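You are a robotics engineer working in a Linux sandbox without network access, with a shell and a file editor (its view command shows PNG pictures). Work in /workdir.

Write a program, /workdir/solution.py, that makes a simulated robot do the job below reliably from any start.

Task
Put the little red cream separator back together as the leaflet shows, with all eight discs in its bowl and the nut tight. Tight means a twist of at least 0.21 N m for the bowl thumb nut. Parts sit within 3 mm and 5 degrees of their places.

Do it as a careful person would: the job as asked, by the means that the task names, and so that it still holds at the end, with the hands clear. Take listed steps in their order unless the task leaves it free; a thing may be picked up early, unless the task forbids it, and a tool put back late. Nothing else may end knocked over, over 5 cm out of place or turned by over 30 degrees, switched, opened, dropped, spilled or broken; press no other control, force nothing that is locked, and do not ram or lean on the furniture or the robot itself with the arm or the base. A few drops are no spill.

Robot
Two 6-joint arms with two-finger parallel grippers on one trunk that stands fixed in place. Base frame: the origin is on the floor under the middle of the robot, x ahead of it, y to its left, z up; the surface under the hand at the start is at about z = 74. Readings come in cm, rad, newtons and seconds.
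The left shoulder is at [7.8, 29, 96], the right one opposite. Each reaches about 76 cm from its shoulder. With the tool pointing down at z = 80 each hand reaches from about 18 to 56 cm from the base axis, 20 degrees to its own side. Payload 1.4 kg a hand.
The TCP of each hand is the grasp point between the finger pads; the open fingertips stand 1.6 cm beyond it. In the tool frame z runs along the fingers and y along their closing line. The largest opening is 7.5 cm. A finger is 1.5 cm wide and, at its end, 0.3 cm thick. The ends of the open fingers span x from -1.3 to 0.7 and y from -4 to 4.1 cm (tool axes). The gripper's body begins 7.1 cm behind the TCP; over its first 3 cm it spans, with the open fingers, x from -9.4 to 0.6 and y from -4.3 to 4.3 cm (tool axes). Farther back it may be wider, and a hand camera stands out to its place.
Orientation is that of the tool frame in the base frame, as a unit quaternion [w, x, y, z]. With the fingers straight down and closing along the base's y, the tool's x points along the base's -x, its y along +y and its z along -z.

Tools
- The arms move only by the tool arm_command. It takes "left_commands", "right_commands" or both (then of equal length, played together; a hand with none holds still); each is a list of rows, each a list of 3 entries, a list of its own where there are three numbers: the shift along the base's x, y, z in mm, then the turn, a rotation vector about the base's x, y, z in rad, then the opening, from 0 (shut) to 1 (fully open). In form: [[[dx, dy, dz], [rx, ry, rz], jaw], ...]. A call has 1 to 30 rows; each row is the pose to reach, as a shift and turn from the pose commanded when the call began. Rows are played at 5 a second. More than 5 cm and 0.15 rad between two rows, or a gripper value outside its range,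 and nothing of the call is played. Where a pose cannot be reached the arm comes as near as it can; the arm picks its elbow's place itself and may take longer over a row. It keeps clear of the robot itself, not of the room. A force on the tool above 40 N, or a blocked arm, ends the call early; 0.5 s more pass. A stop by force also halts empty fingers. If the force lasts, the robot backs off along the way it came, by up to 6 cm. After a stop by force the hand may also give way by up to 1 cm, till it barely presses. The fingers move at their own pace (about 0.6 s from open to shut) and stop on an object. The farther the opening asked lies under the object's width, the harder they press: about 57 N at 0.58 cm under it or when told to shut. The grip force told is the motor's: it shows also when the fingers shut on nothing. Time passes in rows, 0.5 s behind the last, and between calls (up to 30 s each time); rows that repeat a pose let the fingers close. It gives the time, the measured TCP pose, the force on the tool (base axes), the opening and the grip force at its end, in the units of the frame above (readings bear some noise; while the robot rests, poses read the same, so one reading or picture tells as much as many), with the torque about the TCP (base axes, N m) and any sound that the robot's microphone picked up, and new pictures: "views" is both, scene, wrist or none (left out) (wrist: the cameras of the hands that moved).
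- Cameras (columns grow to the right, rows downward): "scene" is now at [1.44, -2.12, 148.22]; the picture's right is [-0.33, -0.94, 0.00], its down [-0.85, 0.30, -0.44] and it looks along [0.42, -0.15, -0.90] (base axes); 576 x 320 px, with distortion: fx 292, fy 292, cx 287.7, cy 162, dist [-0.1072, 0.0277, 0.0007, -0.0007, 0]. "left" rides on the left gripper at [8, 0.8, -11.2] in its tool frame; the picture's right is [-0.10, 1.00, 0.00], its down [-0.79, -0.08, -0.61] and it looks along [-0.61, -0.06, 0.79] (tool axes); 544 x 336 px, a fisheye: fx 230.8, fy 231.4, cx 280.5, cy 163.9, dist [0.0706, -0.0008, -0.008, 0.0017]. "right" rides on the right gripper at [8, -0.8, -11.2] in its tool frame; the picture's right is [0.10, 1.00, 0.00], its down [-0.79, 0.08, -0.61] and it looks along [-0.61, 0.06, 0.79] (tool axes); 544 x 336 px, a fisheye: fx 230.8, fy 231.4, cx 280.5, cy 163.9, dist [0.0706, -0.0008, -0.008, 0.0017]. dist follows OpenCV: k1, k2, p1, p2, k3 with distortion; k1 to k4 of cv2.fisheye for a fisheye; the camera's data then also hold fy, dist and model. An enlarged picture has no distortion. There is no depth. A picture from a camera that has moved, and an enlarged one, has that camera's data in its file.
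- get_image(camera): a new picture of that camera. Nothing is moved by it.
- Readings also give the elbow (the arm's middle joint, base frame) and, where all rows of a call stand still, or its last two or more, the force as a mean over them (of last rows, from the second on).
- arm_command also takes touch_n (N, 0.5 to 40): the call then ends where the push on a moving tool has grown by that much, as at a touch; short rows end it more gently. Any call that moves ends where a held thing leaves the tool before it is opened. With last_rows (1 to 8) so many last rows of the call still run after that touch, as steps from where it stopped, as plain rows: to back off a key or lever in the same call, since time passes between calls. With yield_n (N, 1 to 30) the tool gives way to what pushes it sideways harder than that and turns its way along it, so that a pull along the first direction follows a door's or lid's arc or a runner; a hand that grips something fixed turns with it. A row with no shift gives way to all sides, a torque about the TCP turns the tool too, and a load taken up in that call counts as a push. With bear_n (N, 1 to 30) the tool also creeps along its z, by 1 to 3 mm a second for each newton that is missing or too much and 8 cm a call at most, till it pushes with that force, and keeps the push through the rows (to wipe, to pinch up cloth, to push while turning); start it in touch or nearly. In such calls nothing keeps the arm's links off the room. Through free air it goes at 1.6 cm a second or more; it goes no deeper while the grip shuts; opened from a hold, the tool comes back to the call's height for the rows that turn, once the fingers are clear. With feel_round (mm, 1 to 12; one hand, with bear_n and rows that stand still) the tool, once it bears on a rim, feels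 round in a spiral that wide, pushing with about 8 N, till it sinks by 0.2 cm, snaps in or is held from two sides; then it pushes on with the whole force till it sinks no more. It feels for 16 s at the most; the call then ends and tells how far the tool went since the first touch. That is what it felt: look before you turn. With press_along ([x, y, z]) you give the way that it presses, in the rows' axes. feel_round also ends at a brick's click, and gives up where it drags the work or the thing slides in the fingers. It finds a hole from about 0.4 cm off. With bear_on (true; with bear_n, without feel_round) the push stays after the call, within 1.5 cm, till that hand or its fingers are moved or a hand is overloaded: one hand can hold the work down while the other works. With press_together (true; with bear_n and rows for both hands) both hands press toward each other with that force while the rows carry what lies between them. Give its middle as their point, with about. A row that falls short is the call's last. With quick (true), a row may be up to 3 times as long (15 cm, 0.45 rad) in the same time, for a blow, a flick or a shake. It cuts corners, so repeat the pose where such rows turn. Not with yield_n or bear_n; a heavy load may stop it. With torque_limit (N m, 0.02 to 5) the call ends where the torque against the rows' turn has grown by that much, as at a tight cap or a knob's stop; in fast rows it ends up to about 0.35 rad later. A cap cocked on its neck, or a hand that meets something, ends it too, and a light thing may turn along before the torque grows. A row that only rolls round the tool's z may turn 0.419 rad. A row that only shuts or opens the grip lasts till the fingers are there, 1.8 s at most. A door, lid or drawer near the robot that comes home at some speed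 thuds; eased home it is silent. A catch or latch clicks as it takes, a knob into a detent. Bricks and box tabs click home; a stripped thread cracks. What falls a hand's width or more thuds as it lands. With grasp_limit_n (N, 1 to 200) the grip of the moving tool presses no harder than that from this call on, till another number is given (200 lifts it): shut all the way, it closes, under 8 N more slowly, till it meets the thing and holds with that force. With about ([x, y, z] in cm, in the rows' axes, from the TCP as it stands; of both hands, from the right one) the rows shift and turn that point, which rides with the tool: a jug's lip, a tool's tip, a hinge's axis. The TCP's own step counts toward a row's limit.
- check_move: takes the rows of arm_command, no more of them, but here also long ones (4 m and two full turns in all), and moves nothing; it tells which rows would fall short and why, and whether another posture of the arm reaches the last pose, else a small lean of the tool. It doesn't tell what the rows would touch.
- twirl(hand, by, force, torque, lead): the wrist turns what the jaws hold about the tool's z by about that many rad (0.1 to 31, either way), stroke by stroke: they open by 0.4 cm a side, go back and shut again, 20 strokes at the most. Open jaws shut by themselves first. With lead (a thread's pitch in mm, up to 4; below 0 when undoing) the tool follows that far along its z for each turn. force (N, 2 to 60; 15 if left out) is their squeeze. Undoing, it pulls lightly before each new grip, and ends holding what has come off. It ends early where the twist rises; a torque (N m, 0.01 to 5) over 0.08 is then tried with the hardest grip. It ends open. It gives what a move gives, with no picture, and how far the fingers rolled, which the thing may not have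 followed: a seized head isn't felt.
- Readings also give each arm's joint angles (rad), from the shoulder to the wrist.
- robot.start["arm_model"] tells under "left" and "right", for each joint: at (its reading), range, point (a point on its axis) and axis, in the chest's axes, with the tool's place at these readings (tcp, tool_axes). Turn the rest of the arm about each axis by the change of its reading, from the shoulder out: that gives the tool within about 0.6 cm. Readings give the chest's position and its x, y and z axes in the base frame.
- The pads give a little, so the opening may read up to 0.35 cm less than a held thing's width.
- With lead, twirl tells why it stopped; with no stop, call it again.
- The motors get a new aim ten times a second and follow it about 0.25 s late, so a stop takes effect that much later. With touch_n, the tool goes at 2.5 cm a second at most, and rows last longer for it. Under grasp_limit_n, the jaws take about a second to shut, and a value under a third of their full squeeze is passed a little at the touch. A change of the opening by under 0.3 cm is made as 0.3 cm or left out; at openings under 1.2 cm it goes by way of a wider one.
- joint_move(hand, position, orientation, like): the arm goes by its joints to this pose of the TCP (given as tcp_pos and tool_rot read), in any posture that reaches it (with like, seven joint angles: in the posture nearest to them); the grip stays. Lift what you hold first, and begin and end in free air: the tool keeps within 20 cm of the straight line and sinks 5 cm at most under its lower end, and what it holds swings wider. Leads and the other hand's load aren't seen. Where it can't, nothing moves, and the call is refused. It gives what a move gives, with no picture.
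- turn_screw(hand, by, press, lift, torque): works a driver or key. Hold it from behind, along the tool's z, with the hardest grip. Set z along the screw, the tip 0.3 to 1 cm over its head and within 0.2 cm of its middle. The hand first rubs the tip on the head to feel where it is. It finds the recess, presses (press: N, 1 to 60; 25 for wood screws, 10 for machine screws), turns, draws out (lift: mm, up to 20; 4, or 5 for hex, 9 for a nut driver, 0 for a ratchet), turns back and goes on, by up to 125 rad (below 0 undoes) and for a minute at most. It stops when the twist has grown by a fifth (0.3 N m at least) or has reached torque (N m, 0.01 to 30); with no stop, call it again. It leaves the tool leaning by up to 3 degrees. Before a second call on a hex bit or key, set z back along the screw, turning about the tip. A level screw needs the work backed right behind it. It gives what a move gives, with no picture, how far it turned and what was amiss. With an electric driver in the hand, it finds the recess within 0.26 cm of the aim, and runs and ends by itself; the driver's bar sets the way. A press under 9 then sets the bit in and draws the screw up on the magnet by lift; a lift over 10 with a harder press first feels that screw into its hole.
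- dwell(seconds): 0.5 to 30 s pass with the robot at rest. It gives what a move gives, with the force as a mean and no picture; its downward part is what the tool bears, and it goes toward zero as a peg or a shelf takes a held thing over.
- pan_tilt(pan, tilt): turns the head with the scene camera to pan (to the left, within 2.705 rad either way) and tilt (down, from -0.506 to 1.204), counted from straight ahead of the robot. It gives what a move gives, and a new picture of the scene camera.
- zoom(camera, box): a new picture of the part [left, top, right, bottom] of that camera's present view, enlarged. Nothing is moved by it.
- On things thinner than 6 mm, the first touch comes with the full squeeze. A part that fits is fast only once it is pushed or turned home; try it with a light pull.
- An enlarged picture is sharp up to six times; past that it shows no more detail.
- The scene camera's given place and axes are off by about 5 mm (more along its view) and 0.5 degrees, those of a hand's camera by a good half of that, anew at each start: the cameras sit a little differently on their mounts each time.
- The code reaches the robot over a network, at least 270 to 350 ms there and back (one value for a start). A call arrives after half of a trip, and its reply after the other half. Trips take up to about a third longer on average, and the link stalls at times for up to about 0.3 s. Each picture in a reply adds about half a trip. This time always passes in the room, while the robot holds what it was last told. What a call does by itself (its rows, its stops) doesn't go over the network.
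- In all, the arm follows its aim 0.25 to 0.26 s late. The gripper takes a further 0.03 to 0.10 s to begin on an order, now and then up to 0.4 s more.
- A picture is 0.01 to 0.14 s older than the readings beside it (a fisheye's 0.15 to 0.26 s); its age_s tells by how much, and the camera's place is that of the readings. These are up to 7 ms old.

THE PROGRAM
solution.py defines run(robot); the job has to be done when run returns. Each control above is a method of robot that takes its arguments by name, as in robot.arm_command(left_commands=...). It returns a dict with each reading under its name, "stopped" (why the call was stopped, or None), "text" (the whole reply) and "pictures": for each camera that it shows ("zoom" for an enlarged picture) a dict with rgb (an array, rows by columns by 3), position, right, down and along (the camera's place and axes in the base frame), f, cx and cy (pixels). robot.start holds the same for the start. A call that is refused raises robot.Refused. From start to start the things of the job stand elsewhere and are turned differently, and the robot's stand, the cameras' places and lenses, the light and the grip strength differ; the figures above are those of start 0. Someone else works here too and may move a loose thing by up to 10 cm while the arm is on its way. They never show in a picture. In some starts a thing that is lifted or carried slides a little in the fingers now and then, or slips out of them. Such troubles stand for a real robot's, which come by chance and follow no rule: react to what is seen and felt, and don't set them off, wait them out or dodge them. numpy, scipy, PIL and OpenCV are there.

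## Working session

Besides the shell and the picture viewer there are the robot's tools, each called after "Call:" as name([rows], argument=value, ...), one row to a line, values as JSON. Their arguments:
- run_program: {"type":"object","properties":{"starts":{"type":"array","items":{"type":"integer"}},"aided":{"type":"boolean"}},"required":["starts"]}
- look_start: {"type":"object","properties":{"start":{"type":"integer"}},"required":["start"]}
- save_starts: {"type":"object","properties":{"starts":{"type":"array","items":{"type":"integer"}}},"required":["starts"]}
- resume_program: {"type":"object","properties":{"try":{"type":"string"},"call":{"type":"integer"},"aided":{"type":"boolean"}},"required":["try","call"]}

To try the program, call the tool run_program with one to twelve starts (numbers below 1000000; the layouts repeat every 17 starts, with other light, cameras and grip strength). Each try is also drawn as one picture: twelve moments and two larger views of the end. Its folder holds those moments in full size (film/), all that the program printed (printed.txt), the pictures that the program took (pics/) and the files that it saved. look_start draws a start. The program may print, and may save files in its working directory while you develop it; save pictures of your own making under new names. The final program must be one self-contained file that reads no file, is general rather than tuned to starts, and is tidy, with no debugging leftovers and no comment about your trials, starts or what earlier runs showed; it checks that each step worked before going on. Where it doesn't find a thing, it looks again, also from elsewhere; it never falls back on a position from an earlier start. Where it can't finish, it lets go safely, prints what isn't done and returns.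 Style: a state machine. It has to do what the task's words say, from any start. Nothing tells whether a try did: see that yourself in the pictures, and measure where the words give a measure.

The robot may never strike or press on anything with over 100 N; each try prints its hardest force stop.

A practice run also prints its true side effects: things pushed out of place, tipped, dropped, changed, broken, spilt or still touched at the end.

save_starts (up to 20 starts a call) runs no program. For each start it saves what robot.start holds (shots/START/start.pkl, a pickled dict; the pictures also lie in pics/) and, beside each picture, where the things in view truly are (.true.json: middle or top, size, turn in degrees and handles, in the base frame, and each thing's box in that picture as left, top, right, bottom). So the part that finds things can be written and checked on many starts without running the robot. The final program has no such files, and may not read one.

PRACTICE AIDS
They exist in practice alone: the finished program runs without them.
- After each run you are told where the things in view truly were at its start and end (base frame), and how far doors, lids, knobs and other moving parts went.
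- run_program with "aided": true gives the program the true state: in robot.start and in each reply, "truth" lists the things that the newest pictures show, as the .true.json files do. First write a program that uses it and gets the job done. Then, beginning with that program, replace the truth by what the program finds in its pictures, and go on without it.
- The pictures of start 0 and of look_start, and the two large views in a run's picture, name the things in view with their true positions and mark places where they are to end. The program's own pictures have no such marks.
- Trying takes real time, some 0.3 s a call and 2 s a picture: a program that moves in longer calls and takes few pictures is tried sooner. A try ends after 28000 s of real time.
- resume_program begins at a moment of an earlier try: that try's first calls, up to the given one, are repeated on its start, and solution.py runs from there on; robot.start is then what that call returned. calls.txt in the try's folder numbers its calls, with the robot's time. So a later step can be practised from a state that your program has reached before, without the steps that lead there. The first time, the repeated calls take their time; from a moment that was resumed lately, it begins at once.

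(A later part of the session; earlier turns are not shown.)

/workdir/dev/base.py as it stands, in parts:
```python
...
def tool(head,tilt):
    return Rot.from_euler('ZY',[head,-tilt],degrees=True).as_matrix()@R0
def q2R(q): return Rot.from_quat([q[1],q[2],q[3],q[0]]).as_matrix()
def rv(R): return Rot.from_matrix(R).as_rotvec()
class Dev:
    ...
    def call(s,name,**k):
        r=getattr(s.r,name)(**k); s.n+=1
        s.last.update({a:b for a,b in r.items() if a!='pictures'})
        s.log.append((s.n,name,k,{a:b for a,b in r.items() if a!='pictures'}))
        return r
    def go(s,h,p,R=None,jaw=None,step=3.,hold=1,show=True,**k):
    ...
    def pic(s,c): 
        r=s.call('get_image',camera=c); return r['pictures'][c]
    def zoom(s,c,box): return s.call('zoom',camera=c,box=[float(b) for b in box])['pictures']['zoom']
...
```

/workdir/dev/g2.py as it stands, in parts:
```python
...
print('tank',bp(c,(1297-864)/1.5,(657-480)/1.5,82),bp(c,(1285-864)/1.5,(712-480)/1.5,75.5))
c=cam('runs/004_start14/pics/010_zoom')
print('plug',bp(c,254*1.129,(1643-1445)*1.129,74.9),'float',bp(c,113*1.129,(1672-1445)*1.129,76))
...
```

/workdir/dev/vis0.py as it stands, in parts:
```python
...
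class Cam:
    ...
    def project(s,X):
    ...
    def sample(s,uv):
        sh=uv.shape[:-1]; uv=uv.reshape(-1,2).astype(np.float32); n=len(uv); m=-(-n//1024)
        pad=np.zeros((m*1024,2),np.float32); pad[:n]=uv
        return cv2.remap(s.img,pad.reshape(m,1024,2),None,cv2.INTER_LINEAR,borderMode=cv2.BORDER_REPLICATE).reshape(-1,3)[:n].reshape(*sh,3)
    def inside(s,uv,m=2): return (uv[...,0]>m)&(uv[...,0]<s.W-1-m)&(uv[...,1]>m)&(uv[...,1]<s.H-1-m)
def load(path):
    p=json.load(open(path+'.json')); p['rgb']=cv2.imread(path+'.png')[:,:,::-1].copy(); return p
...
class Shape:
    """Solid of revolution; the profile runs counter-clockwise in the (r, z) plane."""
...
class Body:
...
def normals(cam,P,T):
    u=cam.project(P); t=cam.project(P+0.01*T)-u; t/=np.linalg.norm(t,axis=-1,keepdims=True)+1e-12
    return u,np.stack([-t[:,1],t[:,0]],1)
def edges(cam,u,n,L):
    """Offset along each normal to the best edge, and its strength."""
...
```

Call:
run_program(starts=[14])

```text
start 14: the program ran to its end; ended at 115 s after 59 calls; force stops 0; side effects: none; picture: runs/005_start14/film.png
truly, at the start (base frame, cm): separator stand middle [51.0, -15.0, 79.4], turned -90.0 degrees; bowl base middle [52.7, -1.4, 79.8], turned 90.0 degrees; bowl ring middle [60.0, 6.5, 76.1], turned -90.0 degrees; cone disc middle [37.0, -1.5, 76.7], turned -90.0 degrees; cone disc middle [37.0, 6.5, 76.7], turned -90.0 degrees; cone disc middle [37.0, 14.5, 76.7], turned -90.0 degrees; cone disc middle [37.0, 22.5, 76.7], turned -90.0 degrees; cone disc middle [44.5, -1.5, 76.7], turned -90.0 degrees; cone disc middle [44.5, 6.5, 76.7], turned -90.0 degrees; cone disc middle [44.5, 14.5, 76.7], turned -90.0 degrees; cone disc middle [44.5, 22.5,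 76.7], turned -90.0 degrees; dividing disc middle [52.2, 6.5, 77.2], turned -90.0 degrees; bowl hood middle [56.2, 14.6, 77.9], turned 85.0 degrees; skim milk spout middle [38.5, -33.1, 77.5], turned -90.0 degrees; cream spout middle [50.5, -33.1, 77.0], turned -90.0 degrees; float chamber middle [38.4, -57.7, 77.0], turned 91.0 degrees
truly, at the end (base frame, cm): separator stand middle [51.0, -15.0, 79.4], turned -90.0 degrees; bowl base middle [52.7, -1.4, 79.8], turned 90.0 degrees; bowl ring middle [60.0, 6.5, 76.1], turned -90.0 degrees; cone disc middle [37.0, -1.5, 76.7], turned -90.0 degrees; cone disc middle [37.0, 6.5, 76.7], turned -90.0 degrees; cone disc middle [37.0, 14.5, 76.7], turned -90.0 degrees; cone disc middle [37.0, 22.5, 76.7], turned -90.0 degrees; cone disc middle [44.5, -1.5, 76.7], turned -90.0 degrees; cone disc middle [44.5, 6.5, 76.7], turned -90.0 degrees; cone disc middle [44.5, 14.5, 76.7], turned -90.0 degrees; cone disc middle [44.5, 22.5, 76.7], turned -90.0 degrees; dividing disc middle [52.2, 6.5, 77.2], turned -90.0 degrees; bowl hood middle [56.2, 14.6, 77.9], turned 85.0 degrees; skim milk spout middle [38.5, -33.1, 77.5], turned -90.0 degrees; cream spout middle [50.5, -33.1, 77.0], turned -90.0 degrees; float chamber middle [38.4, -57.7, 77.0], turned 91.0 degrees
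```

```bash
cd /workdir; ls runs; python3 - <<'E'
import pickle,glob,cv2,numpy as np
idx,st=pickle.load(open(glob.glob('runs/005*/data.pkl')[0],'rb'))
z=[cv2.resize(q['rgb'][::-1,::-1],(380,380),interpolation=cv2.INTER_AREA) for e in idx for q in e['zooms']]
print(len(z)); z+=[z[0]*0]*(-len(z)%4)
cv2.imwrite('dev/out/a.png',np.vstack([np.hstack(z[i:i+4]) for i in range(0,len(z),4)])[:,:,::-1])
E
```

```text
002_start14
003_start14
004_start14
005_start14
14
```

View /workdir/dev/out/a.png

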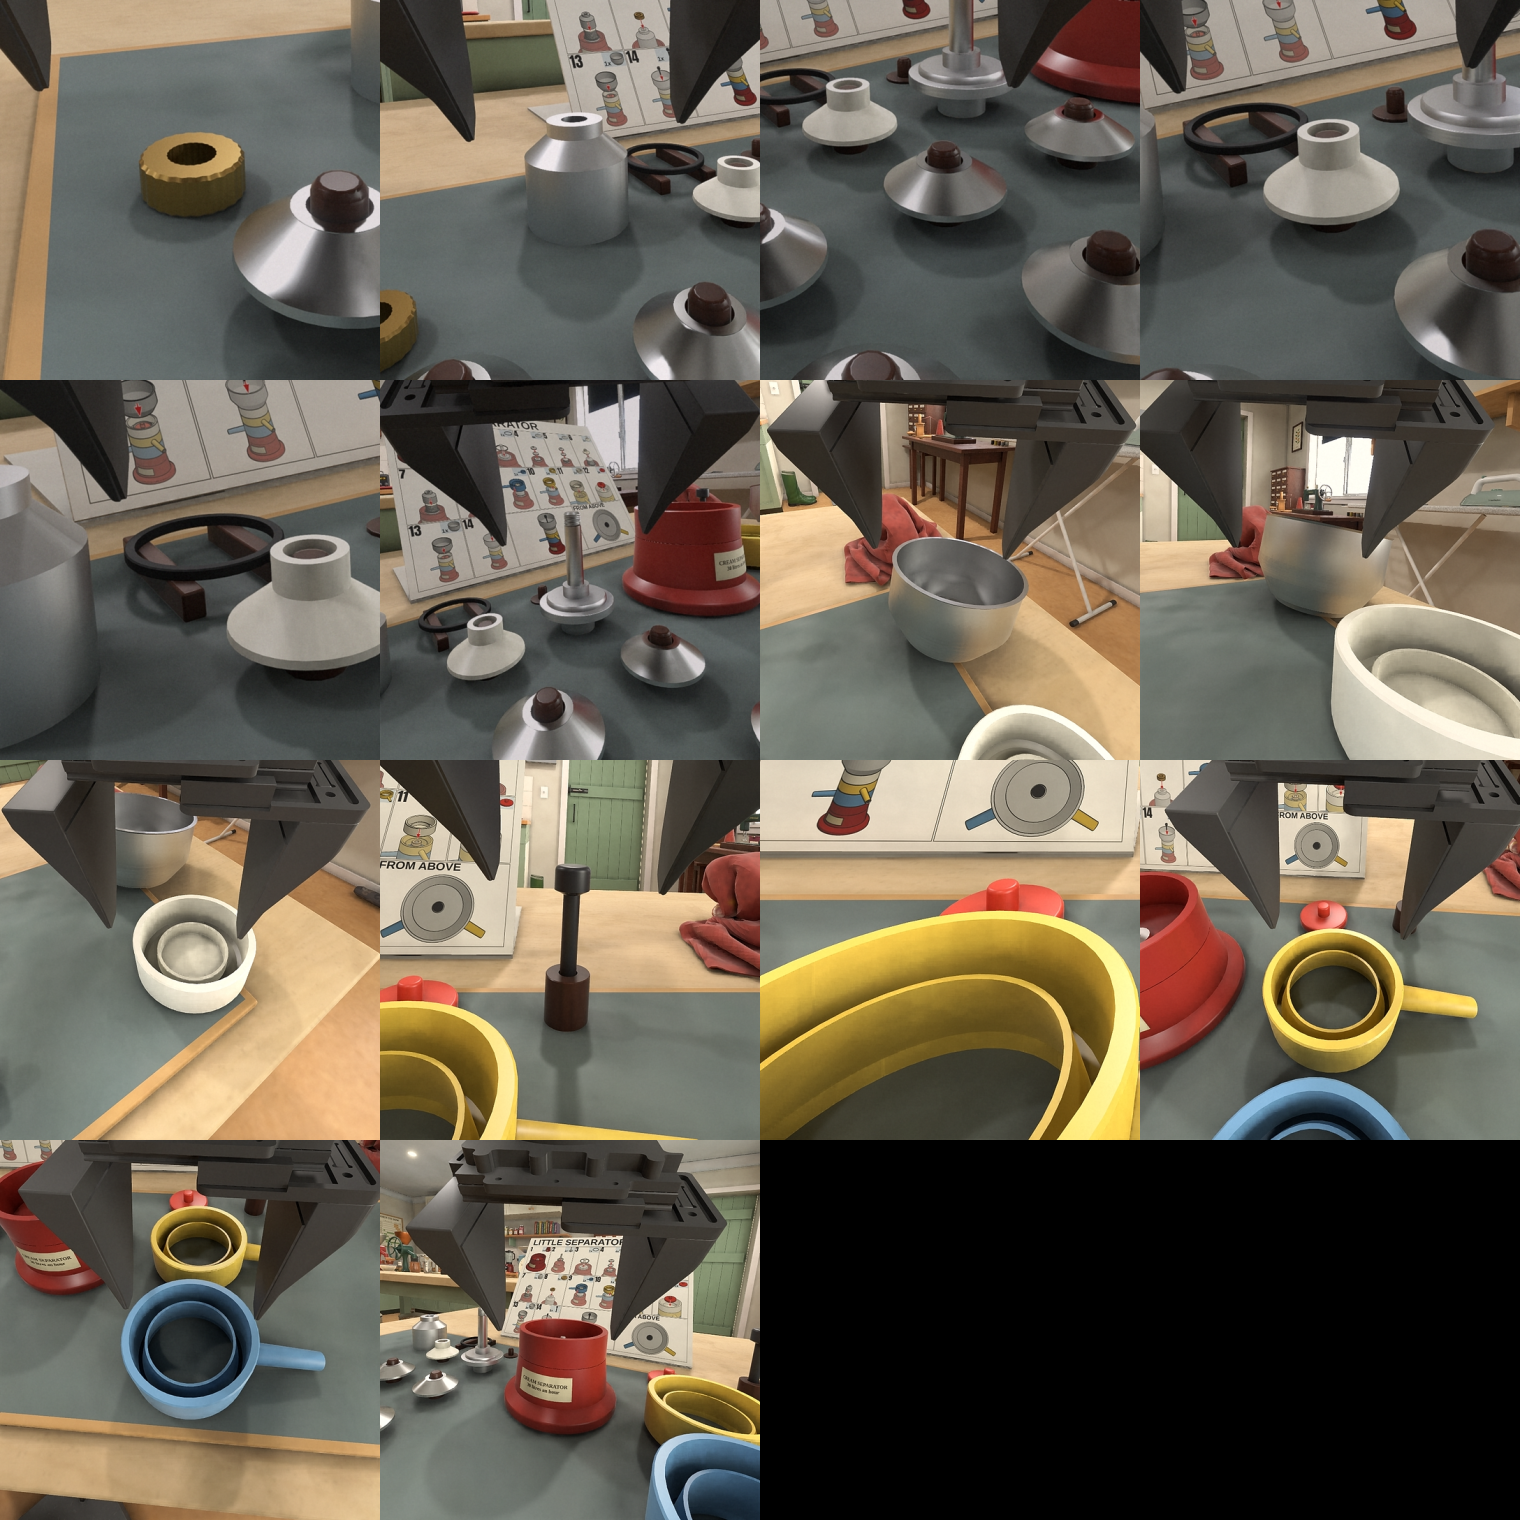

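```bash
cd /workdir; cat >> dev/vis0.py <<'E'
class Lines:
    def __init__(s,pts):
        s.pts=np.array(pts,float); s.p=s.pts.mean(0); s.wide=True
    def contour(s,C,step=.3):
        P=[];T=[]
        for a,b in zip(s.pts,np.roll(s.pts,-1,0)):
            L=np.linalg.norm(b-a); n=int(L/step/2); P.append(a+np.outer((np.arange(n)+.5)/n,b-a)); T.append(np.tile((b-a)/L,(n,1)))
        P=np.concatenate(P); return P,np.concatenate(T),np.zeros(len(P),int)
    def blocked(s,P,C): return np.zeros(len(P),bool)
def visible(cam,bodies,step):
    Ps=[];Ts=[]
    for b in bodies:
        if not hasattr(b,'wide') and (not cam.inside(cam.project(b.p),-150) or (b.p-cam.C)@cam.M[2]<0): continue
        P,T,I=b.contour(cam.C,step); ok=cam.inside(cam.project(P),-25)&((P-cam.C)@cam.M[2]>1); P,T=P[ok],T[ok]
        for o in bodies:
            if o is not b and len(P) and (hasattr(b,'wide') or np.linalg.norm(o.p-b.p)<20):
                ok=~o.blocked(P,cam.C); P,T=P[ok],T[ok]
        Ps.append(P);Ts.append(T)
    return np.concatenate(Ps),np.concatenate(Ts)
def edge_maps(cam,spread):
    gx=cv2.Sobel(cam.img,cv2.CV_32F,1,0)/8; gy=cv2.Sobel(cam.img,cv2.CV_32F,0,1)/8
    a,b,c=(gx*gx).sum(2),(gy*gy).sum(2),(gx*gy).sum(2); mag=np.sqrt(a+b); th=.5*np.arctan2(2*c,a-b); out=[]
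    for k in range(8):
        g=mag/(mag+6)*np.cos(th-k*np.pi/8)**8
        g=cv2.GaussianBlur(g.astype(np.float32),(0,0),spread); out.append(g-cv2.GaussianBlur(g,(0,0),4*spread))
    return np.stack(out)
def fit_cam(cams,bodies,Ls,step=.3,prior=(1e-3,1e-3)):
    for it,L in enumerate(Ls):
        piv=cams[0].C+15*cams[0].M[2]
        if it%3==0: vis=[visible(cam,bodies,step) for cam in cams]
        Js=[];rs=[];ws=[]
        for cam,(P,T) in zip(cams,vis):
            u,n=normals(cam,P,T); r,w=edges(cam,u,n,L)
            if hasattr(cam,'mask'): w=w*cam.mask[np.clip(u[:,1],0,cam.H-1).astype(int),np.clip(u[:,0],0,cam.W-1).astype(int)]
            G=np.stack([((cam.project(P+1e-3*e)-u)*n).sum(1)*1e3 for e in np.eye(3)],1)
            Js.append(np.hstack([G,np.cross(P-piv,G)])); rs.append(r); ws.append(w)
        J,r,w=map(np.concatenate,(Js,rs,ws)); x=np.zeros(6); sg=max(.5,L/3)
        for _ in range(5):
            W=w/(1+((r-J@x)/sg)**2)**2
            x=np.linalg.solve((J.T*W)@J+np.diag([prior[0]]*3+[prior[1]]*3),J.T@(W*r))
        Q=Rot.from_rotvec(x[3:]).as_matrix()
        for cam in cams: cam.C=Q.T@(cam.C-piv-x[:3])+piv; cam.M=cam.M@Q
    e=r-J@x
    return np.sqrt((W*e*e).sum()/W.sum()),W.sum()
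def localize(cam,bodies,tries=5):
    E=edge_maps(cam,2.); P,T=visible(cam,bodies,.7); C0,M0=cam.C.copy(),cam.M.copy(); piv=C0+12*M0[2]
    u,n=normals(cam,P,T); k=np.round(np.arctan2(n[:,1],n[:,0])/np.pi*8).astype(int)%8; cand=[]
    for rz in np.radians(np.arange(-6,6.1,1.5)):
      for dz in(-1,0,1):
        cam.M=Rot.from_rotvec([0,0,rz]).as_matrix()@M0; cam.C=C0+dz*M0[2]; M1=cam.M
        for rx in np.radians(np.arange(-7,7.1,1)):
            for ry in np.radians(np.arange(-7,7.1,1)):
                cam.M=Rot.from_rotvec([rx,ry,0]).as_matrix()@M1; u=cam.project(P); ok=cam.inside(u); ui=u[ok].round().astype(int)
                cand.append((E[k[ok],ui[:,1],ui[:,0]].sum(),cam.M,cam.C))
    cand.sort(key=lambda t:-t[0]); best=None
    for s,M,C in cand[:tries*3:3]:
        cam.M,cam.C=M,C; e,w=fit_cam([cam],bodies,(8,8,6,6,4,4,3,2,2),.5)
        if best is None or w>best[0]: best=(w,e,cam.M,cam.C)
    cam.M,cam.C=best[2:]; return fit_cam([cam],bodies,(3,2,2),.25)
E
cat > dev/shapes0.py <<'E'
from vis0 import *
stand=Shape([(0,0),(6.8,0),(6.8,1.1),(5.6,1.8),(5.2,6),(5.2,9),(4.6,9),(4.6,5.5),(1.1,5.5),(1.1,6.5),(.45,6.5),(.45,7.6),(.32,7.8),(0,7.8)])
base=Shape([(0,0),(1.2,0),(1.2,1.4),(2.6,1.5),(3.1,2),(3.1,2.4),(2.5,2.4),(2.5,2.85),(1.1,2.85),(1.1,3.8),(.65,3.8),(.65,9.6),(.54,9.77),(0,9.77)])
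ring=Shape([(2.55,0),(2.95,0),(2.95,.4),(2.55,.4)])
disc=Shape([(.75,.95),(2.3,0),(2.45,0),(2.45,.2),(1.1,1.2),(.75,1.2)])
div=Shape([(.75,.95),(2.3,0),(2.45,0),(2.45,.2),(1.1,1.2),(1.1,2.2),(.75,2.2)])
hood=Shape([(.75,5.5),(2.7,3.8),(2.7,0),(2.95,0),(2.95,4),(1.6,5.3),(1.6,6),(.75,6)])
def spout(h,hi): return Shape([(3.4,0),(4.4,0),(4.4,.6),(5.2,.6),(5.2,h),(4.6,h),(4.6,1),(3.6,1),(3.6,hi),(3.4,hi)])
blue=spout(5.2,4);yel=spout(4.2,3)
cham=Shape([(0,0),(4.4,0),(4.4,.6),(5.2,.6),(5.2,4.3),(4.6,4.3),(4.6,1),(3.2,1),(3.2,2.5),(2.9,2.5),(2.9,1),(0,1)])
nut=Shape([(.7,0),(1.6,0),(1.6,1.2),(.7,1.2)])
W={'stand':Body(stand,(51,-15,74.9)),'base':Body(base,(52.7,-1.4,74.9)),'ring':Body(ring,(60,6.5,75.9)),'div':Body(div,(52.2,6.5,76.1)),'hood':Body(hood,(56.2,14.6,74.9)),
'blue':Body(blue,(38.5,-30.05,74.9)),'yel':Body(yel,(50.5,-30.05,74.9)),'cham':Body(cham,(38.4,-57.7,74.9)),'nut':Body(nut,(50.3,25,74.9))}
for i,(x,y) in enumerate([(x,y) for x in(37,44.5) for y in(-1.5,6.5,14.5,22.5)]): W[f'disc{i}']=Body(disc,(x,y,76.1))
W['mat']=Lines([(33,29.4,74.9),(64.4,29.4,74.9),(64.4,-59.4,74.9),(33,-59.4,74.9)])
E
cat > dev/g3.py <<'E'
import sys; sys.path.insert(0,'dev')
from shapes0 import *
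import pickle,glob
from base import q2R,rv
C,M=pickle.load(open('dev/out/cam14.pkl','rb'))
c=Cam(load('runs/003_start14/pics/000_scene')); c.C=C;c.M=M
for nm,f,rng in [('xn',lambda v,t:(v+0*t,-55+80*t),np.arange(31.5,34.5,.05)),('xf',lambda v,t:(v+0*t,-55+80*t),np.arange(63,66,.05)),('yl',lambda v,t:(35+25*t,v+0*t),np.arange(28,31,.05)),('yr',lambda v,t:(44+8*t,v+0*t),np.arange(-61,-58,.05))]:
    t=np.linspace(0,1,200); v=np.array([np.median(c.sample(c.project(np.stack([*f(a,t),74.9+0*t],1))),0) for a in rng]); g=np.abs(np.gradient(v[:,0]-v[:,2])); print(nm,rng[g.argmax()])
idx,st=pickle.load(open(glob.glob('runs/005*/data.pkl')[0],'rb'))
out=[]
for e in idx:
    cam=Cam(e['pic']); C0,M0=cam.C.copy(),cam.M.copy(); r=localize(cam,list(W.values()),3); h=e['h']
    p=np.array(e['read'][h+'_tcp_pos']); R=q2R(e['read'][h+'_tool_rot']); Q=cam.M.T@M0; pt=cam.C+Q@(p-C0)
    print(h[0],p.round(0),'fit %.2f %4d'%r,'dp',(pt-p).round(2),'drot(tool)',np.degrees(R.T@rv(Q)).round(1),np.array(e['read'][h+'_joint angles'])[[0,1,3,4,5,6]].round(1))
    out.append((cam.C,cam.M,C0,M0))
pickle.dump(out,open('dev/out/loc5.pkl','wb'))
E
time python3 dev/g3.py
```

```text
xn 32.95000000000002
xf 64.04999999999994
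yl 29.150000000000016
yr -59.150000000000105
l [35. 25. 98.] fit 0.35 1497 dp [-0.25  0.33  0.66] drot(tool) [ 0.5 -0.4 -1.9] [ 0.2  0.2  1.5  1.3  1.6 -0. ]
l [44. 25. 82.] fit 0.37  785 dp [-0.58  0.24  0.45] drot(tool) [ 0.4  0.2 -1.5] [ 0.1  0.3  2.4 -0.2  1.6 -0. ]
l [48. 17. 84.] fit 0.38  781 dp [-0.6   0.65  0.32] drot(tool) [ 0.1  0.2 -1.7] [ 0.3  0.4  2.2 -0.2  1.6  0. ]
l [40. 12. 84.] fit 0.37 1099 dp [-0.46  0.7   0.29] drot(tool) [-0.   0.3 -1.5] [ 0.5  0.2  2.3 -0.1  1.6  0. ]
l [48.  9. 83.] fit 0.37  961 dp [-0.6   0.53  0.23] drot(tool) [ 0.3  0.4 -1.3] [ 0.5  0.5  2.1 -0.2  1.6 -0. ]
l [46.  3. 86.] fit 0.38  911 dp [-0.49  0.85 -0.02] drot(tool) [ 0.   0.5 -1.3] [ 0.6  0.4  2.1 -0.2  1.6  0. ]
l [50. 10. 90.] fit 0.37 1126 dp [-0.53  0.38  0.47] drot(tool) [ 0.1 -0.1 -1.4] [0.4 0.7 1.2 0.9 1.6 0. ]
l [55.  8. 84.] fit 0.37  693 dp [-0.56  0.48  0.37] drot(tool) [ 0.2  0.1 -1.4] [0.4 0.8 1.3 0.5 1.6 0. ]
l [45. 15. 84.] fit 0.38 1152 dp [-0.12  0.2   0.56] drot(tool) [ 0.3 -0.1 -1.7] [ 0.4  0.8  1.2  1.1  1.6 -0. ]
l [45. 15. 84.] fit 0.34  894 dp [-0.13  0.18  0.57] drot(tool) [ 0.3  0.3 -1.6] [0.3 0.8 1.2 1.1 1.6 0.5]
l [45. 15. 84.] fit 0.36 1057 dp [-0.03  0.48  0.46] drot(tool) [ 0.1 -0.3 -2.1] [ 0.4  0.8  1.2  1.1  1.6 -0.5]
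l [45. 15. 90.] fit 0.36  858 dp [-0.05  0.43  0.45] drot(tool) [-0.3 -0.6 -1.9] [ 0.4  0.7  1.2  1.2  1.6 -1. ]
l [37. 20. 83.] fit 0.39  953 dp [-0.08  0.2   0.6 ] drot(tool) [ 0.4  0.2 -1.6] [ 0.3  0.5  1.8  0.8  1.6 -0. ]
l [37.  0. 83.] fit 0.37 1018 dp [0.09 0.52 0.38] drot(tool) [ 0.1 -0.1 -2.1] [0.8 0.9 1.1 1.1 1.6 0. ]
l [37. -0. 88.] fit 0.37 1015 dp [-0.17  0.67  0.18] drot(tool) [-0.3  0.3 -1.6] [0.8 0.5 1.6 0.7 1.6 0. ]
l [44. -0. 90.] fit 0.36 1320 dp [-0.51  0.37  0.29] drot(tool) [-0.   0.3 -1.3] [0.7 0.7 1.2 0.9 1.7 0.3]
l [44. -0. 95.] fit 0.39  822 dp [-0.48  0.61  0.2 ] drot(tool) [-0.3  0.2 -1.3] [ 0.6  0.5  1.3  0.8  1.4 -0.3]
l [44. -8. 95.] fit 0.36  902 dp [-0.51  0.92  0.24] drot(tool) [-0.4  0.6 -1.4] [ 0.8  0.7  1.1  0.7  1.6 -0. ]
l [ 46. -10.  92.] fit 0.36  735 dp [-0.49  0.98  0.02] drot(tool) [-0.3  0.7 -1.1] [0.8 0.7 1.4 0.3 1.6 0. ]
l [42. -6. 98.] fit 0.35 1114 dp [-0.02  0.4   0.2 ] drot(tool) [-0.3 -0.6 -1.5] [ 0.8  1.   0.3  1.4  1.6 -0. ]
l [37.  8. 92.] fit 0.34 1277 dp [-0.2   0.24  0.41] drot(tool) [-0.1 -0.1 -1.7] [0.6 0.6 1.3 1.3 1.6 0. ]
l [37. 23. 97.] fit 0.35 1523 dp [-0.45  0.17  0.59] drot(tool) [ 0.4 -0.1 -1.6] [0.2 0.2 1.7 1.2 1.6 0. ]
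r [ 35. -45. 100.] fit 0.33 1511 dp [-0.19  0.29  0.02] drot(tool) [-0.8  0.4  1.2] [-0.5  0.4  1.3  1.5  1.6 -0. ]
r [ 47. -56.  92.] fit 0.23  150 dp [-0.06  0.63 -0.37] drot(tool) [-0.9  0.9  1.3] [-0.6  0.5  1.4  0.7  1.6 -0. ]
r [ 44. -53.  85.] fit 0.30  219 dp [-0.18  0.66 -0.52] drot(tool) [-1.3  1.2  1.1] [-0.5  0.3  2.2 -0.3  1.6  0. ]
r [ 36. -55.  86.] fit 0.32  502 dp [ 0.14  0.87 -0.12] drot(tool) [-0.7  0.7  1.3] [-0.7  0.5  1.6  0.8  1.6  0. ]
r [ 44. -45.  91.] fit 0.31  810 dp [-0.23  0.4  -0.1 ] drot(tool) [-0.4  0.7  1.4] [-0.4  0.4  1.6  0.8  1.6  0. ]
r [ 55. -37.  86.] fit 0.27  264 dp [-0.23  0.07 -0.36] drot(tool) [-0.1  0.9  1.4] [-0.1  0.5  2.  -0.2  1.6  0. ]
r [ 50. -30.  86.] fit 0.32  910 dp [-0.3  -0.04  0.05] drot(tool) [-0.   0.8  1.2] [-0.   0.6  1.4  0.8  1.6  0. ]
r [ 38. -30.  86.] fit 0.34 1503 dp [-0.13 -0.    0.16] drot(tool) [-0.1  0.5  1.2] [0.  0.4 1.8 0.9 1.6 0. ]
r [ 40. -18.  88.] fit 0.36 1126 dp [-0.29 -0.35 -0.33] drot(tool) [0.3 1.  1. ] [ 0.3 -0.   2.4 -0.1  1.6  0. ]
r [ 50. -15.  90.] fit 0.32 1399 dp [-0.31 -0.18  0.1 ] drot(tool) [0.4 0.7 1. ] [0.3 0.8 1.  1.2 1.6 0. ]
r [ 50. -15.  95.] fit 0.34 1056 dp [-0.35 -0.36  0.12] drot(tool) [0.1 0.8 1.2] [ 0.3  0.9  0.7  1.4  1.5 -0.5]
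r [ 50. -15.  95.] fit 0.30 1487 dp [-0.35  0.04  0.05] drot(tool) [0.7 0.2 0.8] [0.3 0.9 0.7 1.4 1.7 0.5]
r [ 46. -15.  95.] fit 0.33  958 dp [-0.26 -0.45  0.15] drot(tool) [-0.4  0.8  1.2] [ 0.4  0.8  0.9  1.5  1.6 -1. ]
r [ 46. -15.  95.] fit 0.32 1152 dp [-0.38 -0.11  0.17] drot(tool) [0.1 0.8 1. ] [ 0.4  0.8  0.8  1.5  1.6 -0.5]
r [ 50. -15. 102.] fit 0.31 1541 dp [-0.43 -0.26 -0.25] drot(tool) [-1.3  0.3  0.6] [ 0.4  0.3  1.5  0.9  1.6 -1.5]
r [ 50. -15. 108.] fit 0.31 1369 dp [-0.43 -0.34 -0.48] drot(tool) [-1.2  0.3  0.6] [ 0.4  0.1  1.6  0.7  1.6 -1.5]
r [45. -2. 92.] fit 0.34  943 dp [-0.13 -0.8  -0.35] drot(tool) [-1.2  0.7  0.8] [ 0.7  0.5  1.5  0.8  1.6 -1.5]
r [42.  5. 86.] fit 0.33  670 dp [ 0.07 -0.9  -0.57] drot(tool) [-1.3  0.8  0.8] [ 0.9  0.6  1.6  0.5  1.6 -1.5]
r [37. -1. 84.] fit 0.34  611 dp [ 0.07 -0.74 -0.28] drot(tool) [-1.1  0.8  0.9] [ 0.9  0.7  1.5  1.   1.6 -1.5]
r [ 37. -15.  84.] fit 0.35  711 dp [-0.16 -0.62  0.14] drot(tool) [-1.3  0.6  1. ] [ 0.6  0.4  1.9  0.8  1.6 -1.5]
r [ 37. -15.  92.] fit 0.32  938 dp [-0.22 -0.64 -0.24] drot(tool) [-1.1  0.6  0.8] [ 0.6  0.   2.1  0.7  1.6 -1.5]
r [ 35. -35.  98.] fit 0.35 1175 dp [-0.44 -0.02  0.14] drot(tool) [-0.8 -0.2  1.1] [-0.   0.1  1.8  1.3  1.6 -1.5]
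real	2m38.878s
user	2m36.927s
sys	0m0.866s
```

```bash
cd /workdir; cat > dev/g4.py <<'E'
import sys; sys.path.insert(0,'dev')
from vis0 import *
import pickle,glob
from base import q2R,rv
idx,st=pickle.load(open(glob.glob('runs/005*/data.pkl')[0],'rb')); loc=pickle.load(open('dev/out/loc5.pkl','rb'))
log=pickle.load(open(glob.glob('runs/005*/log.pkl')[0],'rb'))
for n,name,k,r in log:
    if name=='arm_command':
        extra=[l for l in r['text'].split('\n') if not any(l.startswith(s) for s in('left_','right_','clock','chest','head','left joints','right joints'))]
        if extra or r['stopped']: print(n,r['stopped'],extra)
print([k for k in log[-1][3]])
J=[0,1,3,4,5,6]
def fk(m,q):
    R=np.eye(3);t=np.zeros(3); A=[];Pp=[]
    for j,qq in zip(J,q):
        a=R@np.array(m['axis'][j]); a/=np.linalg.norm(a); p=R@np.array(m['point'][j])+t; A.append(a);Pp.append(p+[0,0,96])
        Q=Rot.from_rotvec(a*(qq-m['at'][j])).as_matrix(); R=Q@R; t=Q@(t-p)+p
    return R@np.array(m['tcp'])+t+[0,0,96],R@np.array(m['tool_axes']).T,np.array(A),np.array(Pp)
for h in('left','right'):
    m=st['arm_model'][h]; rows=[];ys=[];prev=None; fe=[]
    for e,(C,M,C0,M0) in zip(idx,loc):
        if e['h']!=h: continue
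        q=np.array(e['read'][h+'_joint angles'])[J]; p=np.array(e['read'][h+'_tcp_pos']); R=q2R(e['read'][h+'_tool_rot']); Q=M.T@M0; pt=C+Q@(p-C0)
        pf,Rf,A,Pp=fk(m,q); fe.append(np.r_[pf-p,np.degrees(rv(Rf@R.T))])
        Jq=np.vstack([np.cross(A,p-Pp).T,A.T*20])
        He=np.block([[R,np.cross(R.T,p-C0).T],[np.zeros((3,3)),R*20]])
        # gravity torque shape: masses at link middles
        pts=[(.5*(Pp[1]+Pp[2]),1.2,2),(.5*(Pp[2]+Pp[3]),1.,3),(Pp[4],.5,4),(.5*(Pp[5]+p),1.,6)]
        tau=np.array([sum(w*np.cross(c-Pp[j],[0,0,-1])@A[j] for c,w,n in pts if j<n) for j in range(6)])/40
        sg=np.sign(q-prev) if prev is not None else 0*q; prev=q
        rows.append(dict(off=Jq,he=He,sag=Jq*tau,bl=Jq*sg,scale=Jq*(q-np.array([0,.5,1.5,.7,1.57,0])),base=np.block([[np.eye(3),np.cross(np.eye(3),p-Pp[0]).T],[np.zeros((3,3)),np.eye(3)*20]]))); ys.append(np.r_[pt-p,rv(Q)*20])
    print(h,'fk err',np.abs(fe).max(0)); y=np.concatenate(ys)
    for terms in(['off'],['off','he'],['off','he','sag'],['off','he','bl'],['off','he','sag','bl'],['off','he','sag','scale'],['off','he','sag','base'],['off','he','sag','bl','scale','base']):
        X=np.vstack([np.hstack([r[t] for t in terms]) for r in rows]); pr=np.concatenate([[.3]*3+[.005]*3 if t in('he','base') else [.03]*6 for t in terms])
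        x=np.linalg.solve(X.T@X/.05**2+np.diag(1/pr**2),X.T@y/.05**2); e=(y-X@x).reshape(-1,6)
        print(terms,'rms mm',(e[:,:3].std(0)*10).round(2),'deg',np.degrees(e[:,3:].std(0)/20).round(2))
        if len(terms)==4 and terms[-1]=='bl' or len(terms)==6:
            for t,v in zip(terms,x.reshape(-1,6)): print('     ',t,np.degrees(v).round(2) if t not in('he','base') else np.r_[v[:3],np.degrees(v[3:])].round(2))
E
python3 dev/g4.py
```

```text
26 None ['left hand out of reach, approached as far as the arm can: row 4 (row 4: joint 4 at its end (1 is at the shoulder); short by 1.1 cm and 0.07 rad)']
51 None ['right hand out of reach, approached as far as the arm can: row 5 (row 5: joint 4 at its end (1 is at the shoulder); short by 0.2 cm and 0.122 rad)']
['stopped', 'text', 'clock', 'left_tcp_pos', 'left_tool_rot', 'left_force', 'left_mean force', 'left_wrist_torque', 'left_width', 'left_grip_force', 'left_joint angles', 'left_elbow', 'right_tcp_pos', 'right_tool_rot', 'right_force', 'right_mean force', 'right_wrist_torque', 'right_width', 'right_grip_force', 'right_joint angles', 'right_elbow', "right joints allow a turn about the tool's z of", 'chest position', 'chest axes', 'head pan, tilt']
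left fk err [0.08 0.06 0.07 0.13 0.16 0.12]
['off'] rms mm [2.49 1.71 2.13] deg [0.29 0.29 0.23]
['off', 'he'] rms mm [1.53 1.18 1.12] deg [0.29 0.26 0.23]
['off', 'he', 'sag'] rms mm [0.99 1.14 1.11] deg [0.21 0.28 0.23]
['off', 'he', 'bl'] rms mm [1.42 0.69 1.01] deg [0.26 0.26 0.2 ]
['off', 'he', 'sag', 'bl'] rms mm [0.96 0.66 0.94] deg [0.19 0.28 0.19]
      off [-0.38 -1.12 -0.25 -0.3  -0.47  1.18]
      he [ 0.18  0.12 -0.48 -0.27  0.   -0.07]
      sag [ 0.    0.27  0.66  1.29  0.6  -0.03]
      bl [-0.13 -0.08 -0.07 -0.09 -0.02 -0.01]
['off', 'he', 'sag', 'scale'] rms mm [0.83 1.1  1.05] deg [0.22 0.22 0.21]
['off', 'he', 'sag', 'base'] rms mm [0.94 1.07 0.75] deg [0.15 0.23 0.18]
['off', 'he', 'sag', 'bl', 'scale', 'base'] rms mm [0.52 0.38 0.53] deg [0.11 0.11 0.07]
      off [-0.39  2.35 -3.07  0.67 -0.99  1.38]
      he [ 0.02  0.09 -0.52 -0.34  0.11 -0.06]
      sag [ 0.   -0.78  2.2  -1.58  0.3   0.  ]
      bl [-0.17 -0.06 -0.04 -0.07  0.02  0.  ]
      scale [ 0.07  1.77  0.16 -0.71 -1.28 -0.01]
      base [-0.12  0.27 -0.3   0.03 -1.04  0.01]
right fk err [0.08 0.06 0.08 0.16 0.18 0.16]
['off'] rms mm [1.4  2.77 1.51] deg [0.46 0.26 0.26]
['off', 'he'] rms mm [1.15 2.2  1.46] deg [0.41 0.21 0.27]
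['off', 'he', 'sag'] rms mm [1.   2.27 1.32] deg [0.4  0.15 0.26]
['off', 'he', 'bl'] rms mm [1.02 2.19 1.39] deg [0.39 0.17 0.29]
['off', 'he', 'sag', 'bl'] rms mm [0.93 2.21 1.25] deg [0.39 0.16 0.28]
      off [-0.12  0.68 -0.65  0.61  0.18  0.97]
      he [ 0.16  0.16 -0.09 -0.37 -0.01 -0.03]
      sag [ 0.   -0.15  0.25  0.84 -3.05 -3.66]
      bl [-0.08  0.06  0.01 -0.04  0.03  0.09]
['off', 'he', 'sag', 'scale'] rms mm [0.89 1.3  1.15] deg [0.39 0.15 0.3 ]
['off', 'he', 'sag', 'base'] rms mm [0.59 1.05 0.59] deg [0.12 0.12 0.24]
['off', 'he', 'sag', 'bl', 'scale', 'base'] rms mm [0.4  0.71 0.52] deg [0.11 0.11 0.23]
      off [ 0.09 -0.83  0.68  1.27  0.01  1.18]
      he [ 0.09  0.02 -0.16 -0.07 -0.27  0.03]
      sag [ 0.    0.74 -0.5   0.95  0.39 -0.36]
      bl [-0.1  -0.01 -0.02 -0.02  0.03  0.  ]
      scale [-0.24 -1.04  0.06 -0.02 -1.99  0.1 ]
      base [ 0.39 -0.09 -0.48 -0.03 -1.38  0.  ]
```

```bash
cd /workdir
cat > dev/g5.py <<'E'
import sys; sys.path.insert(0,'dev')
from shapes0 import *
import shapes0,pickle,glob
idx,st=pickle.load(open(glob.glob('runs/005*/data.pkl')[0],'rb')); loc=pickle.load(open('dev/out/loc5.pkl','rb'))
W['mat']=Lines([(32.95,29.15,74.9),(64.05,29.15,74.9),(64.05,-59.15,74.9),(32.95,-59.15,74.9)])
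C,M=pickle.load(open('dev/out/cam14.pkl','rb'))
sc=[Cam(load(f'runs/004_start14/pics/{i:03d}_zoom')) for i in range(1,11)]
for c in sc: c.C=C;c.M=M
groups=[sc]
for e,l in zip(idx,loc):
    if e['zooms']:
        g=[Cam(z) for z in e['zooms']]
        for c in g: c.C,c.M=l[0],l[1]
        groups.append(g)
for f in(['015_zoom','017_zoom'],['031_zoom'],['035_zoom']):
    g=[Cam(load('runs/004_start14/pics/'+n)) for n in f]; full=Cam(load('runs/004_start14/pics/'+{'015':'014_right','031':'030_left','035':'034_left'}[f[0][:3]])); localize(full,list(W.values()),3)
    for c in g: c.C,c.M=full.C,full.M
    groups.append(g)
def fit_vertices(names,L,pri=30.):
    sh=W[names[0]].shape; n=len(sh.p); H=np.eye(2*n)*pri; b=np.zeros(2*n); sup=np.zeros(n)
    for g in groups:
        for cam in g:
            for nm in names:
                B=W[nm]
                if not cam.inside(cam.project(B.p),-100) or (B.p-cam.C)@cam.M[2]<3: continue
                P,T,I=B.contour(cam.C,.15); ok=cam.inside(cam.project(P),4)
                for o in W.values():
                    if o is not B and np.linalg.norm(o.p-B.p)<20: ok&=~o.blocked(P,cam.C)
                P,T,I=P[ok],T[ok],I[ok]
                if not len(P): continue
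                u,nn=normals(cam,P,T); r,w=edges(cam,u,nn,L); w=w/(1+(r/(L/2))**2)**2
                Q=(P-B.p)@B.R; rad=Q*[1,1,0]; rad/=np.linalg.norm(rad,axis=1)[:,None]; rad=rad@B.R.T
                gr=((cam.project(P+1e-3*rad)-u)*nn).sum(1)*1e3; gz=((cam.project(P+1e-3*B.R[:,2])-u)*nn).sum(1)*1e3
                J=np.zeros((len(P),2*n)); i0=I%100; i1=(i0+1)%n
                t=np.where(I>=100,np.linalg.norm(np.stack([np.hypot(Q[:,0],Q[:,1]),Q[:,2]],1)-sh.p[i0],axis=1)/sh.len[i0],0); k=np.arange(len(P))
                J[k,2*i0]+=gr*(1-t);J[k,2*i0+1]+=gz*(1-t);J[k,2*i1]+=gr*t;J[k,2*i1+1]+=gz*t
                H+=(J.T*w)@J; b+=J.T@(w*r); np.add.at(sup,i0[I<100],w[I<100])
    new=Shape(sh.p+np.linalg.solve(H,b).reshape(-1,2)*(sh.p[:,:1]>0))
    for nm in names: W[nm].shape=new
    return sup
sets=[['stand'],['base'],['ring'],['div'],['hood'],['blue'],['yel'],['cham'],['nut'],[f'disc{i}' for i in range(8)]]
for it,L in enumerate((6,6,4,4,3,2)):
    if it%2==0:
        for g in groups: fit_cam(g,list(W.values()),(4,3,2),prior=(300,3e5))
    sups=[fit_vertices(s,L,3000.) for s in sets]
for s,sup in zip(sets,sups): print(s[0],' '.join(f'({r:.2f},{z:.2f}|{int(k)})' for (r,z),k in zip(W[s[0]].shape.p,sup)))
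pickle.dump((groups,W),open('dev/out/groups.pkl','wb'))
E
time python3 dev/g5.py
cat > dev/g6.py <<'E'
import sys; sys.path.insert(0,'dev')
from shapes0 import *
import pickle
groups,W=pickle.load(open('dev/out/groups.pkl','rb')); cams=[c for g in groups[1:] for c in g]
def unwarp(cam,c,R,z0,z1,k):
    d=np.array(c)-cam.C; d[2]=0; d/=np.linalg.norm(d); s=np.array([d[1],-d[0],0])
    r,z=np.meshgrid(np.arange(-R,R,1/k),np.arange(z1,z0,-1/k)); u=cam.project(np.array(c)+r[...,None]*s+z[...,None]*[0,0,1]).astype(np.float32)
    im=cv2.remap(cam.rgb,u,None,cv2.INTER_CUBIC); im=(255*(im/255.)**.7).astype(np.uint8)
    for zz in range(int(np.ceil(z0)),int(z1)+1):
        for rr in range(-int(R),int(R)+1): cv2.drawMarker(im,(int((rr+R)*k),int((z1-zz)*k)),(0,255,0) if zz%5 and rr else (255,0,0),cv2.MARKER_CROSS,5)
    return im
L=[(cams[2],(52.7,-1.4,74.9),3.5,-1,10.5,50),(cams[17],(52.7,-1.4,74.9),3.5,-1,10.5,50),(cams[10],(60.9,-37.8,74.9),2,-1,12.5,42.6),(cams[13],(51,-15,74.9),7.5,-2,11,44.2)]
L[2]=(cams[9],)+L[2][1:]
ims=[unwarp(*l) for l in L]; h=max(i.shape[0] for i in ims)
cv2.imwrite('dev/out/a.png',np.hstack([np.pad(i,((0,h-i.shape[0]),(0,4),(0,0))) for i in ims])[:,:,::-1])
E
python3 dev/g6.py
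```

```text
stand (0.00,0.00|0) (6.74,0.04|233) (6.77,1.17|536) (5.61,2.02|488) (5.21,5.98|254) (5.19,8.98|806) (4.59,9.02|1013) (4.69,5.49|45) (1.03,5.47|23) (1.10,6.43|158) (0.48,6.42|27) (0.47,7.55|23) (0.30,7.83|69) (0.00,7.80|0)
base (0.00,0.00|0) (1.39,0.04|97) (1.21,1.40|0) (2.69,1.63|18) (3.09,1.79|320) (3.09,2.37|744) (2.53,2.41|346) (2.40,2.80|371) (1.09,2.80|102) (1.09,3.70|110) (0.69,3.70|70) (0.69,9.58|45) (0.55,9.77|61) (0.00,9.77|0)
ring (2.57,0.01|388) (2.94,0.02|366) (2.93,0.37|682) (2.57,0.40|621)
div (0.79,0.97|1) (2.30,0.00|0) (2.45,-0.02|483) (2.42,0.22|654) (1.10,1.19|164) (1.11,2.21|415) (0.74,2.20|338)
hood (0.85,5.57|14) (2.70,3.80|0) (2.70,0.00|0) (2.95,0.02|129) (2.95,4.00|408) (1.59,5.21|137) (1.60,6.00|262) (0.73,6.01|121)
blue (3.45,0.01|7) (4.40,0.00|0) (4.40,0.60|0) (5.22,0.68|143) (5.22,5.08|392) (4.60,5.19|382) (4.62,1.00|52) (3.52,0.94|7) (3.62,3.98|293) (3.40,3.98|259)
yel (3.41,-0.09|21) (4.40,0.00|5) (4.40,0.60|0) (5.21,0.71|367) (5.21,4.12|1131) (4.59,4.21|1125) (4.63,1.03|105) (3.46,0.93|6) (3.61,3.01|845) (3.39,3.01|807)
cham (0.00,0.00|0) (4.40,0.00|0) (4.40,0.60|0) (5.20,0.75|127) (5.22,4.27|251) (4.60,4.35|241) (4.68,0.89|38) (3.24,1.00|20) (3.23,2.34|166) (3.01,2.48|84) (2.94,0.94|45) (0.00,1.00|0)
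nut (0.70,0.00|0) (1.55,0.04|15) (1.60,1.19|23) (0.72,1.26|23)
disc0 (0.85,0.95|32) (2.32,0.01|3) (2.40,-0.05|363) (2.42,0.23|1073) (1.10,1.21|459) (0.75,1.21|352)
real	0m20.041s
user	0m19.622s
sys	0m0.568s
```

View /workdir/dev/out/a.png

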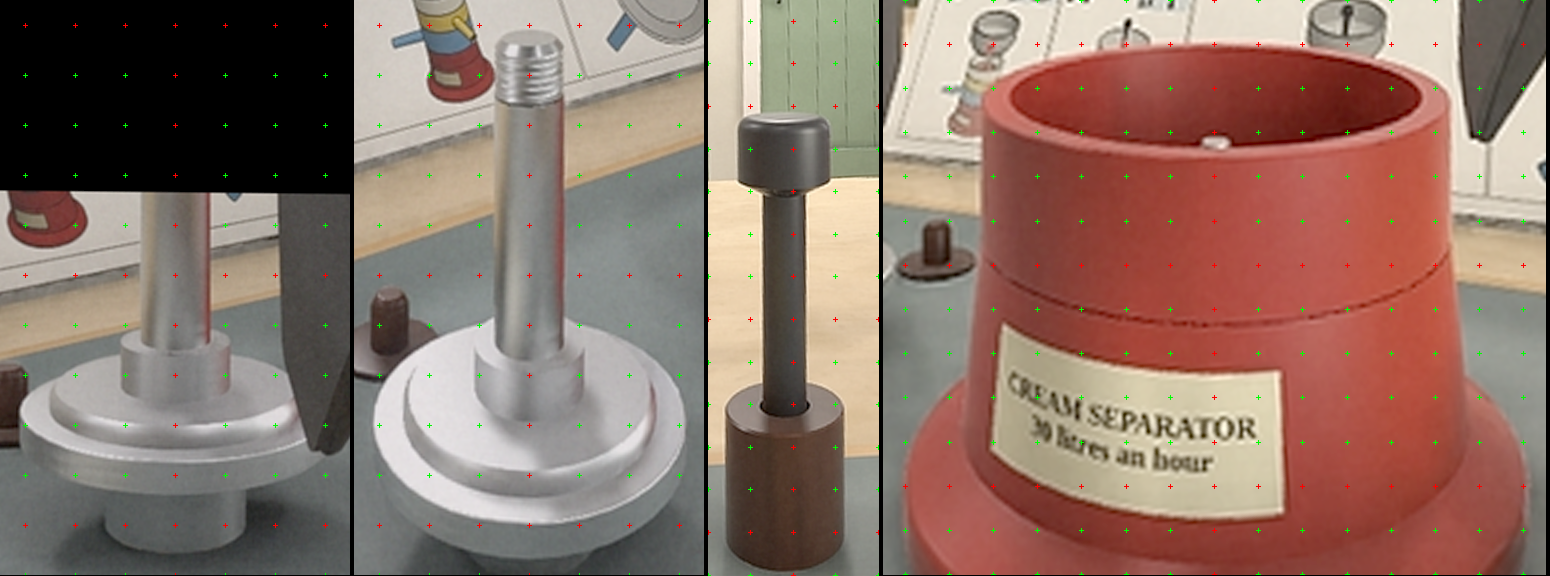

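```bash
cd /workdir
cat > dev/e3.py <<'E'
def run(robot):
    d=Dev(robot); L='left'; R='right'; T=[]; pics={}
    def timed(name,f):
        t=time.time(); c=d.last['clock']; r=f(); print(name,'real %.2f sim %.2f'%(time.time()-t,d.last['clock']-c)); return r
    timed('dwell5',lambda:d.call('dwell',seconds=5))
    timed('go',lambda:d.go(R,(33,-12,104),tool(0,20),show=False))
    timed('go',lambda:d.go(L,(38,2,108),tool(-80,45),show=False))
    pics['l0']=timed('img',lambda:d.pic(L)); pics['l0z']=timed('zoom',lambda:d.zoom(L,[130,20,430,320])); pics['read0']=dict(d.last)
    timed('scene',lambda:d.pic('scene')); timed('szoom',lambda:d.zoom('scene',[200,100,300,155]))
    d.go(L,(28,25,100),tool(0,0),show=False)
    d.go(R,(30,-30,92),tool(-60,0),show=False)
    for j in (1,.5,0):
        d.go(R,(30,-30,92),jaw=j,hold=5,show=False); pics[f'r{j}']=d.zoom(R,[130,36,430,336]); pics[f'read{j}r']=dict(d.last)
    d.go(R,(45,-20,98),tool(15,25),jaw=1,show=False)
    rec=[]
    p0=np.array((45,-20,98.))
    for ax in range(3):
        for s in [.1,.2,.3,.4,.5,.6,.5,.4,.3,.2,.1,0,-.2,-.4,0]:
            p=p0+s*np.eye(3)[ax]; d.go(R,p,hold=0,show=False); rec.append((d.cmd[R],dict(d.last)))
    t=time.time(); c=d.last['clock']
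    rng=np.random.default_rng(0)
    for i in range(25):
        p=p0+rng.uniform(-4,4,3)*[1,2,1]; d.go(R,p,tool(15+rng.uniform(-20,20),30+rng.uniform(-10,10)),hold=i%3,show=False); rec.append((d.cmd[R],dict(d.last)))
    print('moves real %.2f sim %.2f'%(time.time()-t,d.last['clock']-c))
    d.call('dwell',seconds=3); rec.append((d.cmd[R],dict(d.last)))
    pickle.dump((pics,rec,robot.start),open('data.pkl','wb'))
E
cat dev/base.py dev/e3.py > solution.py
```

```text
(no output)
```

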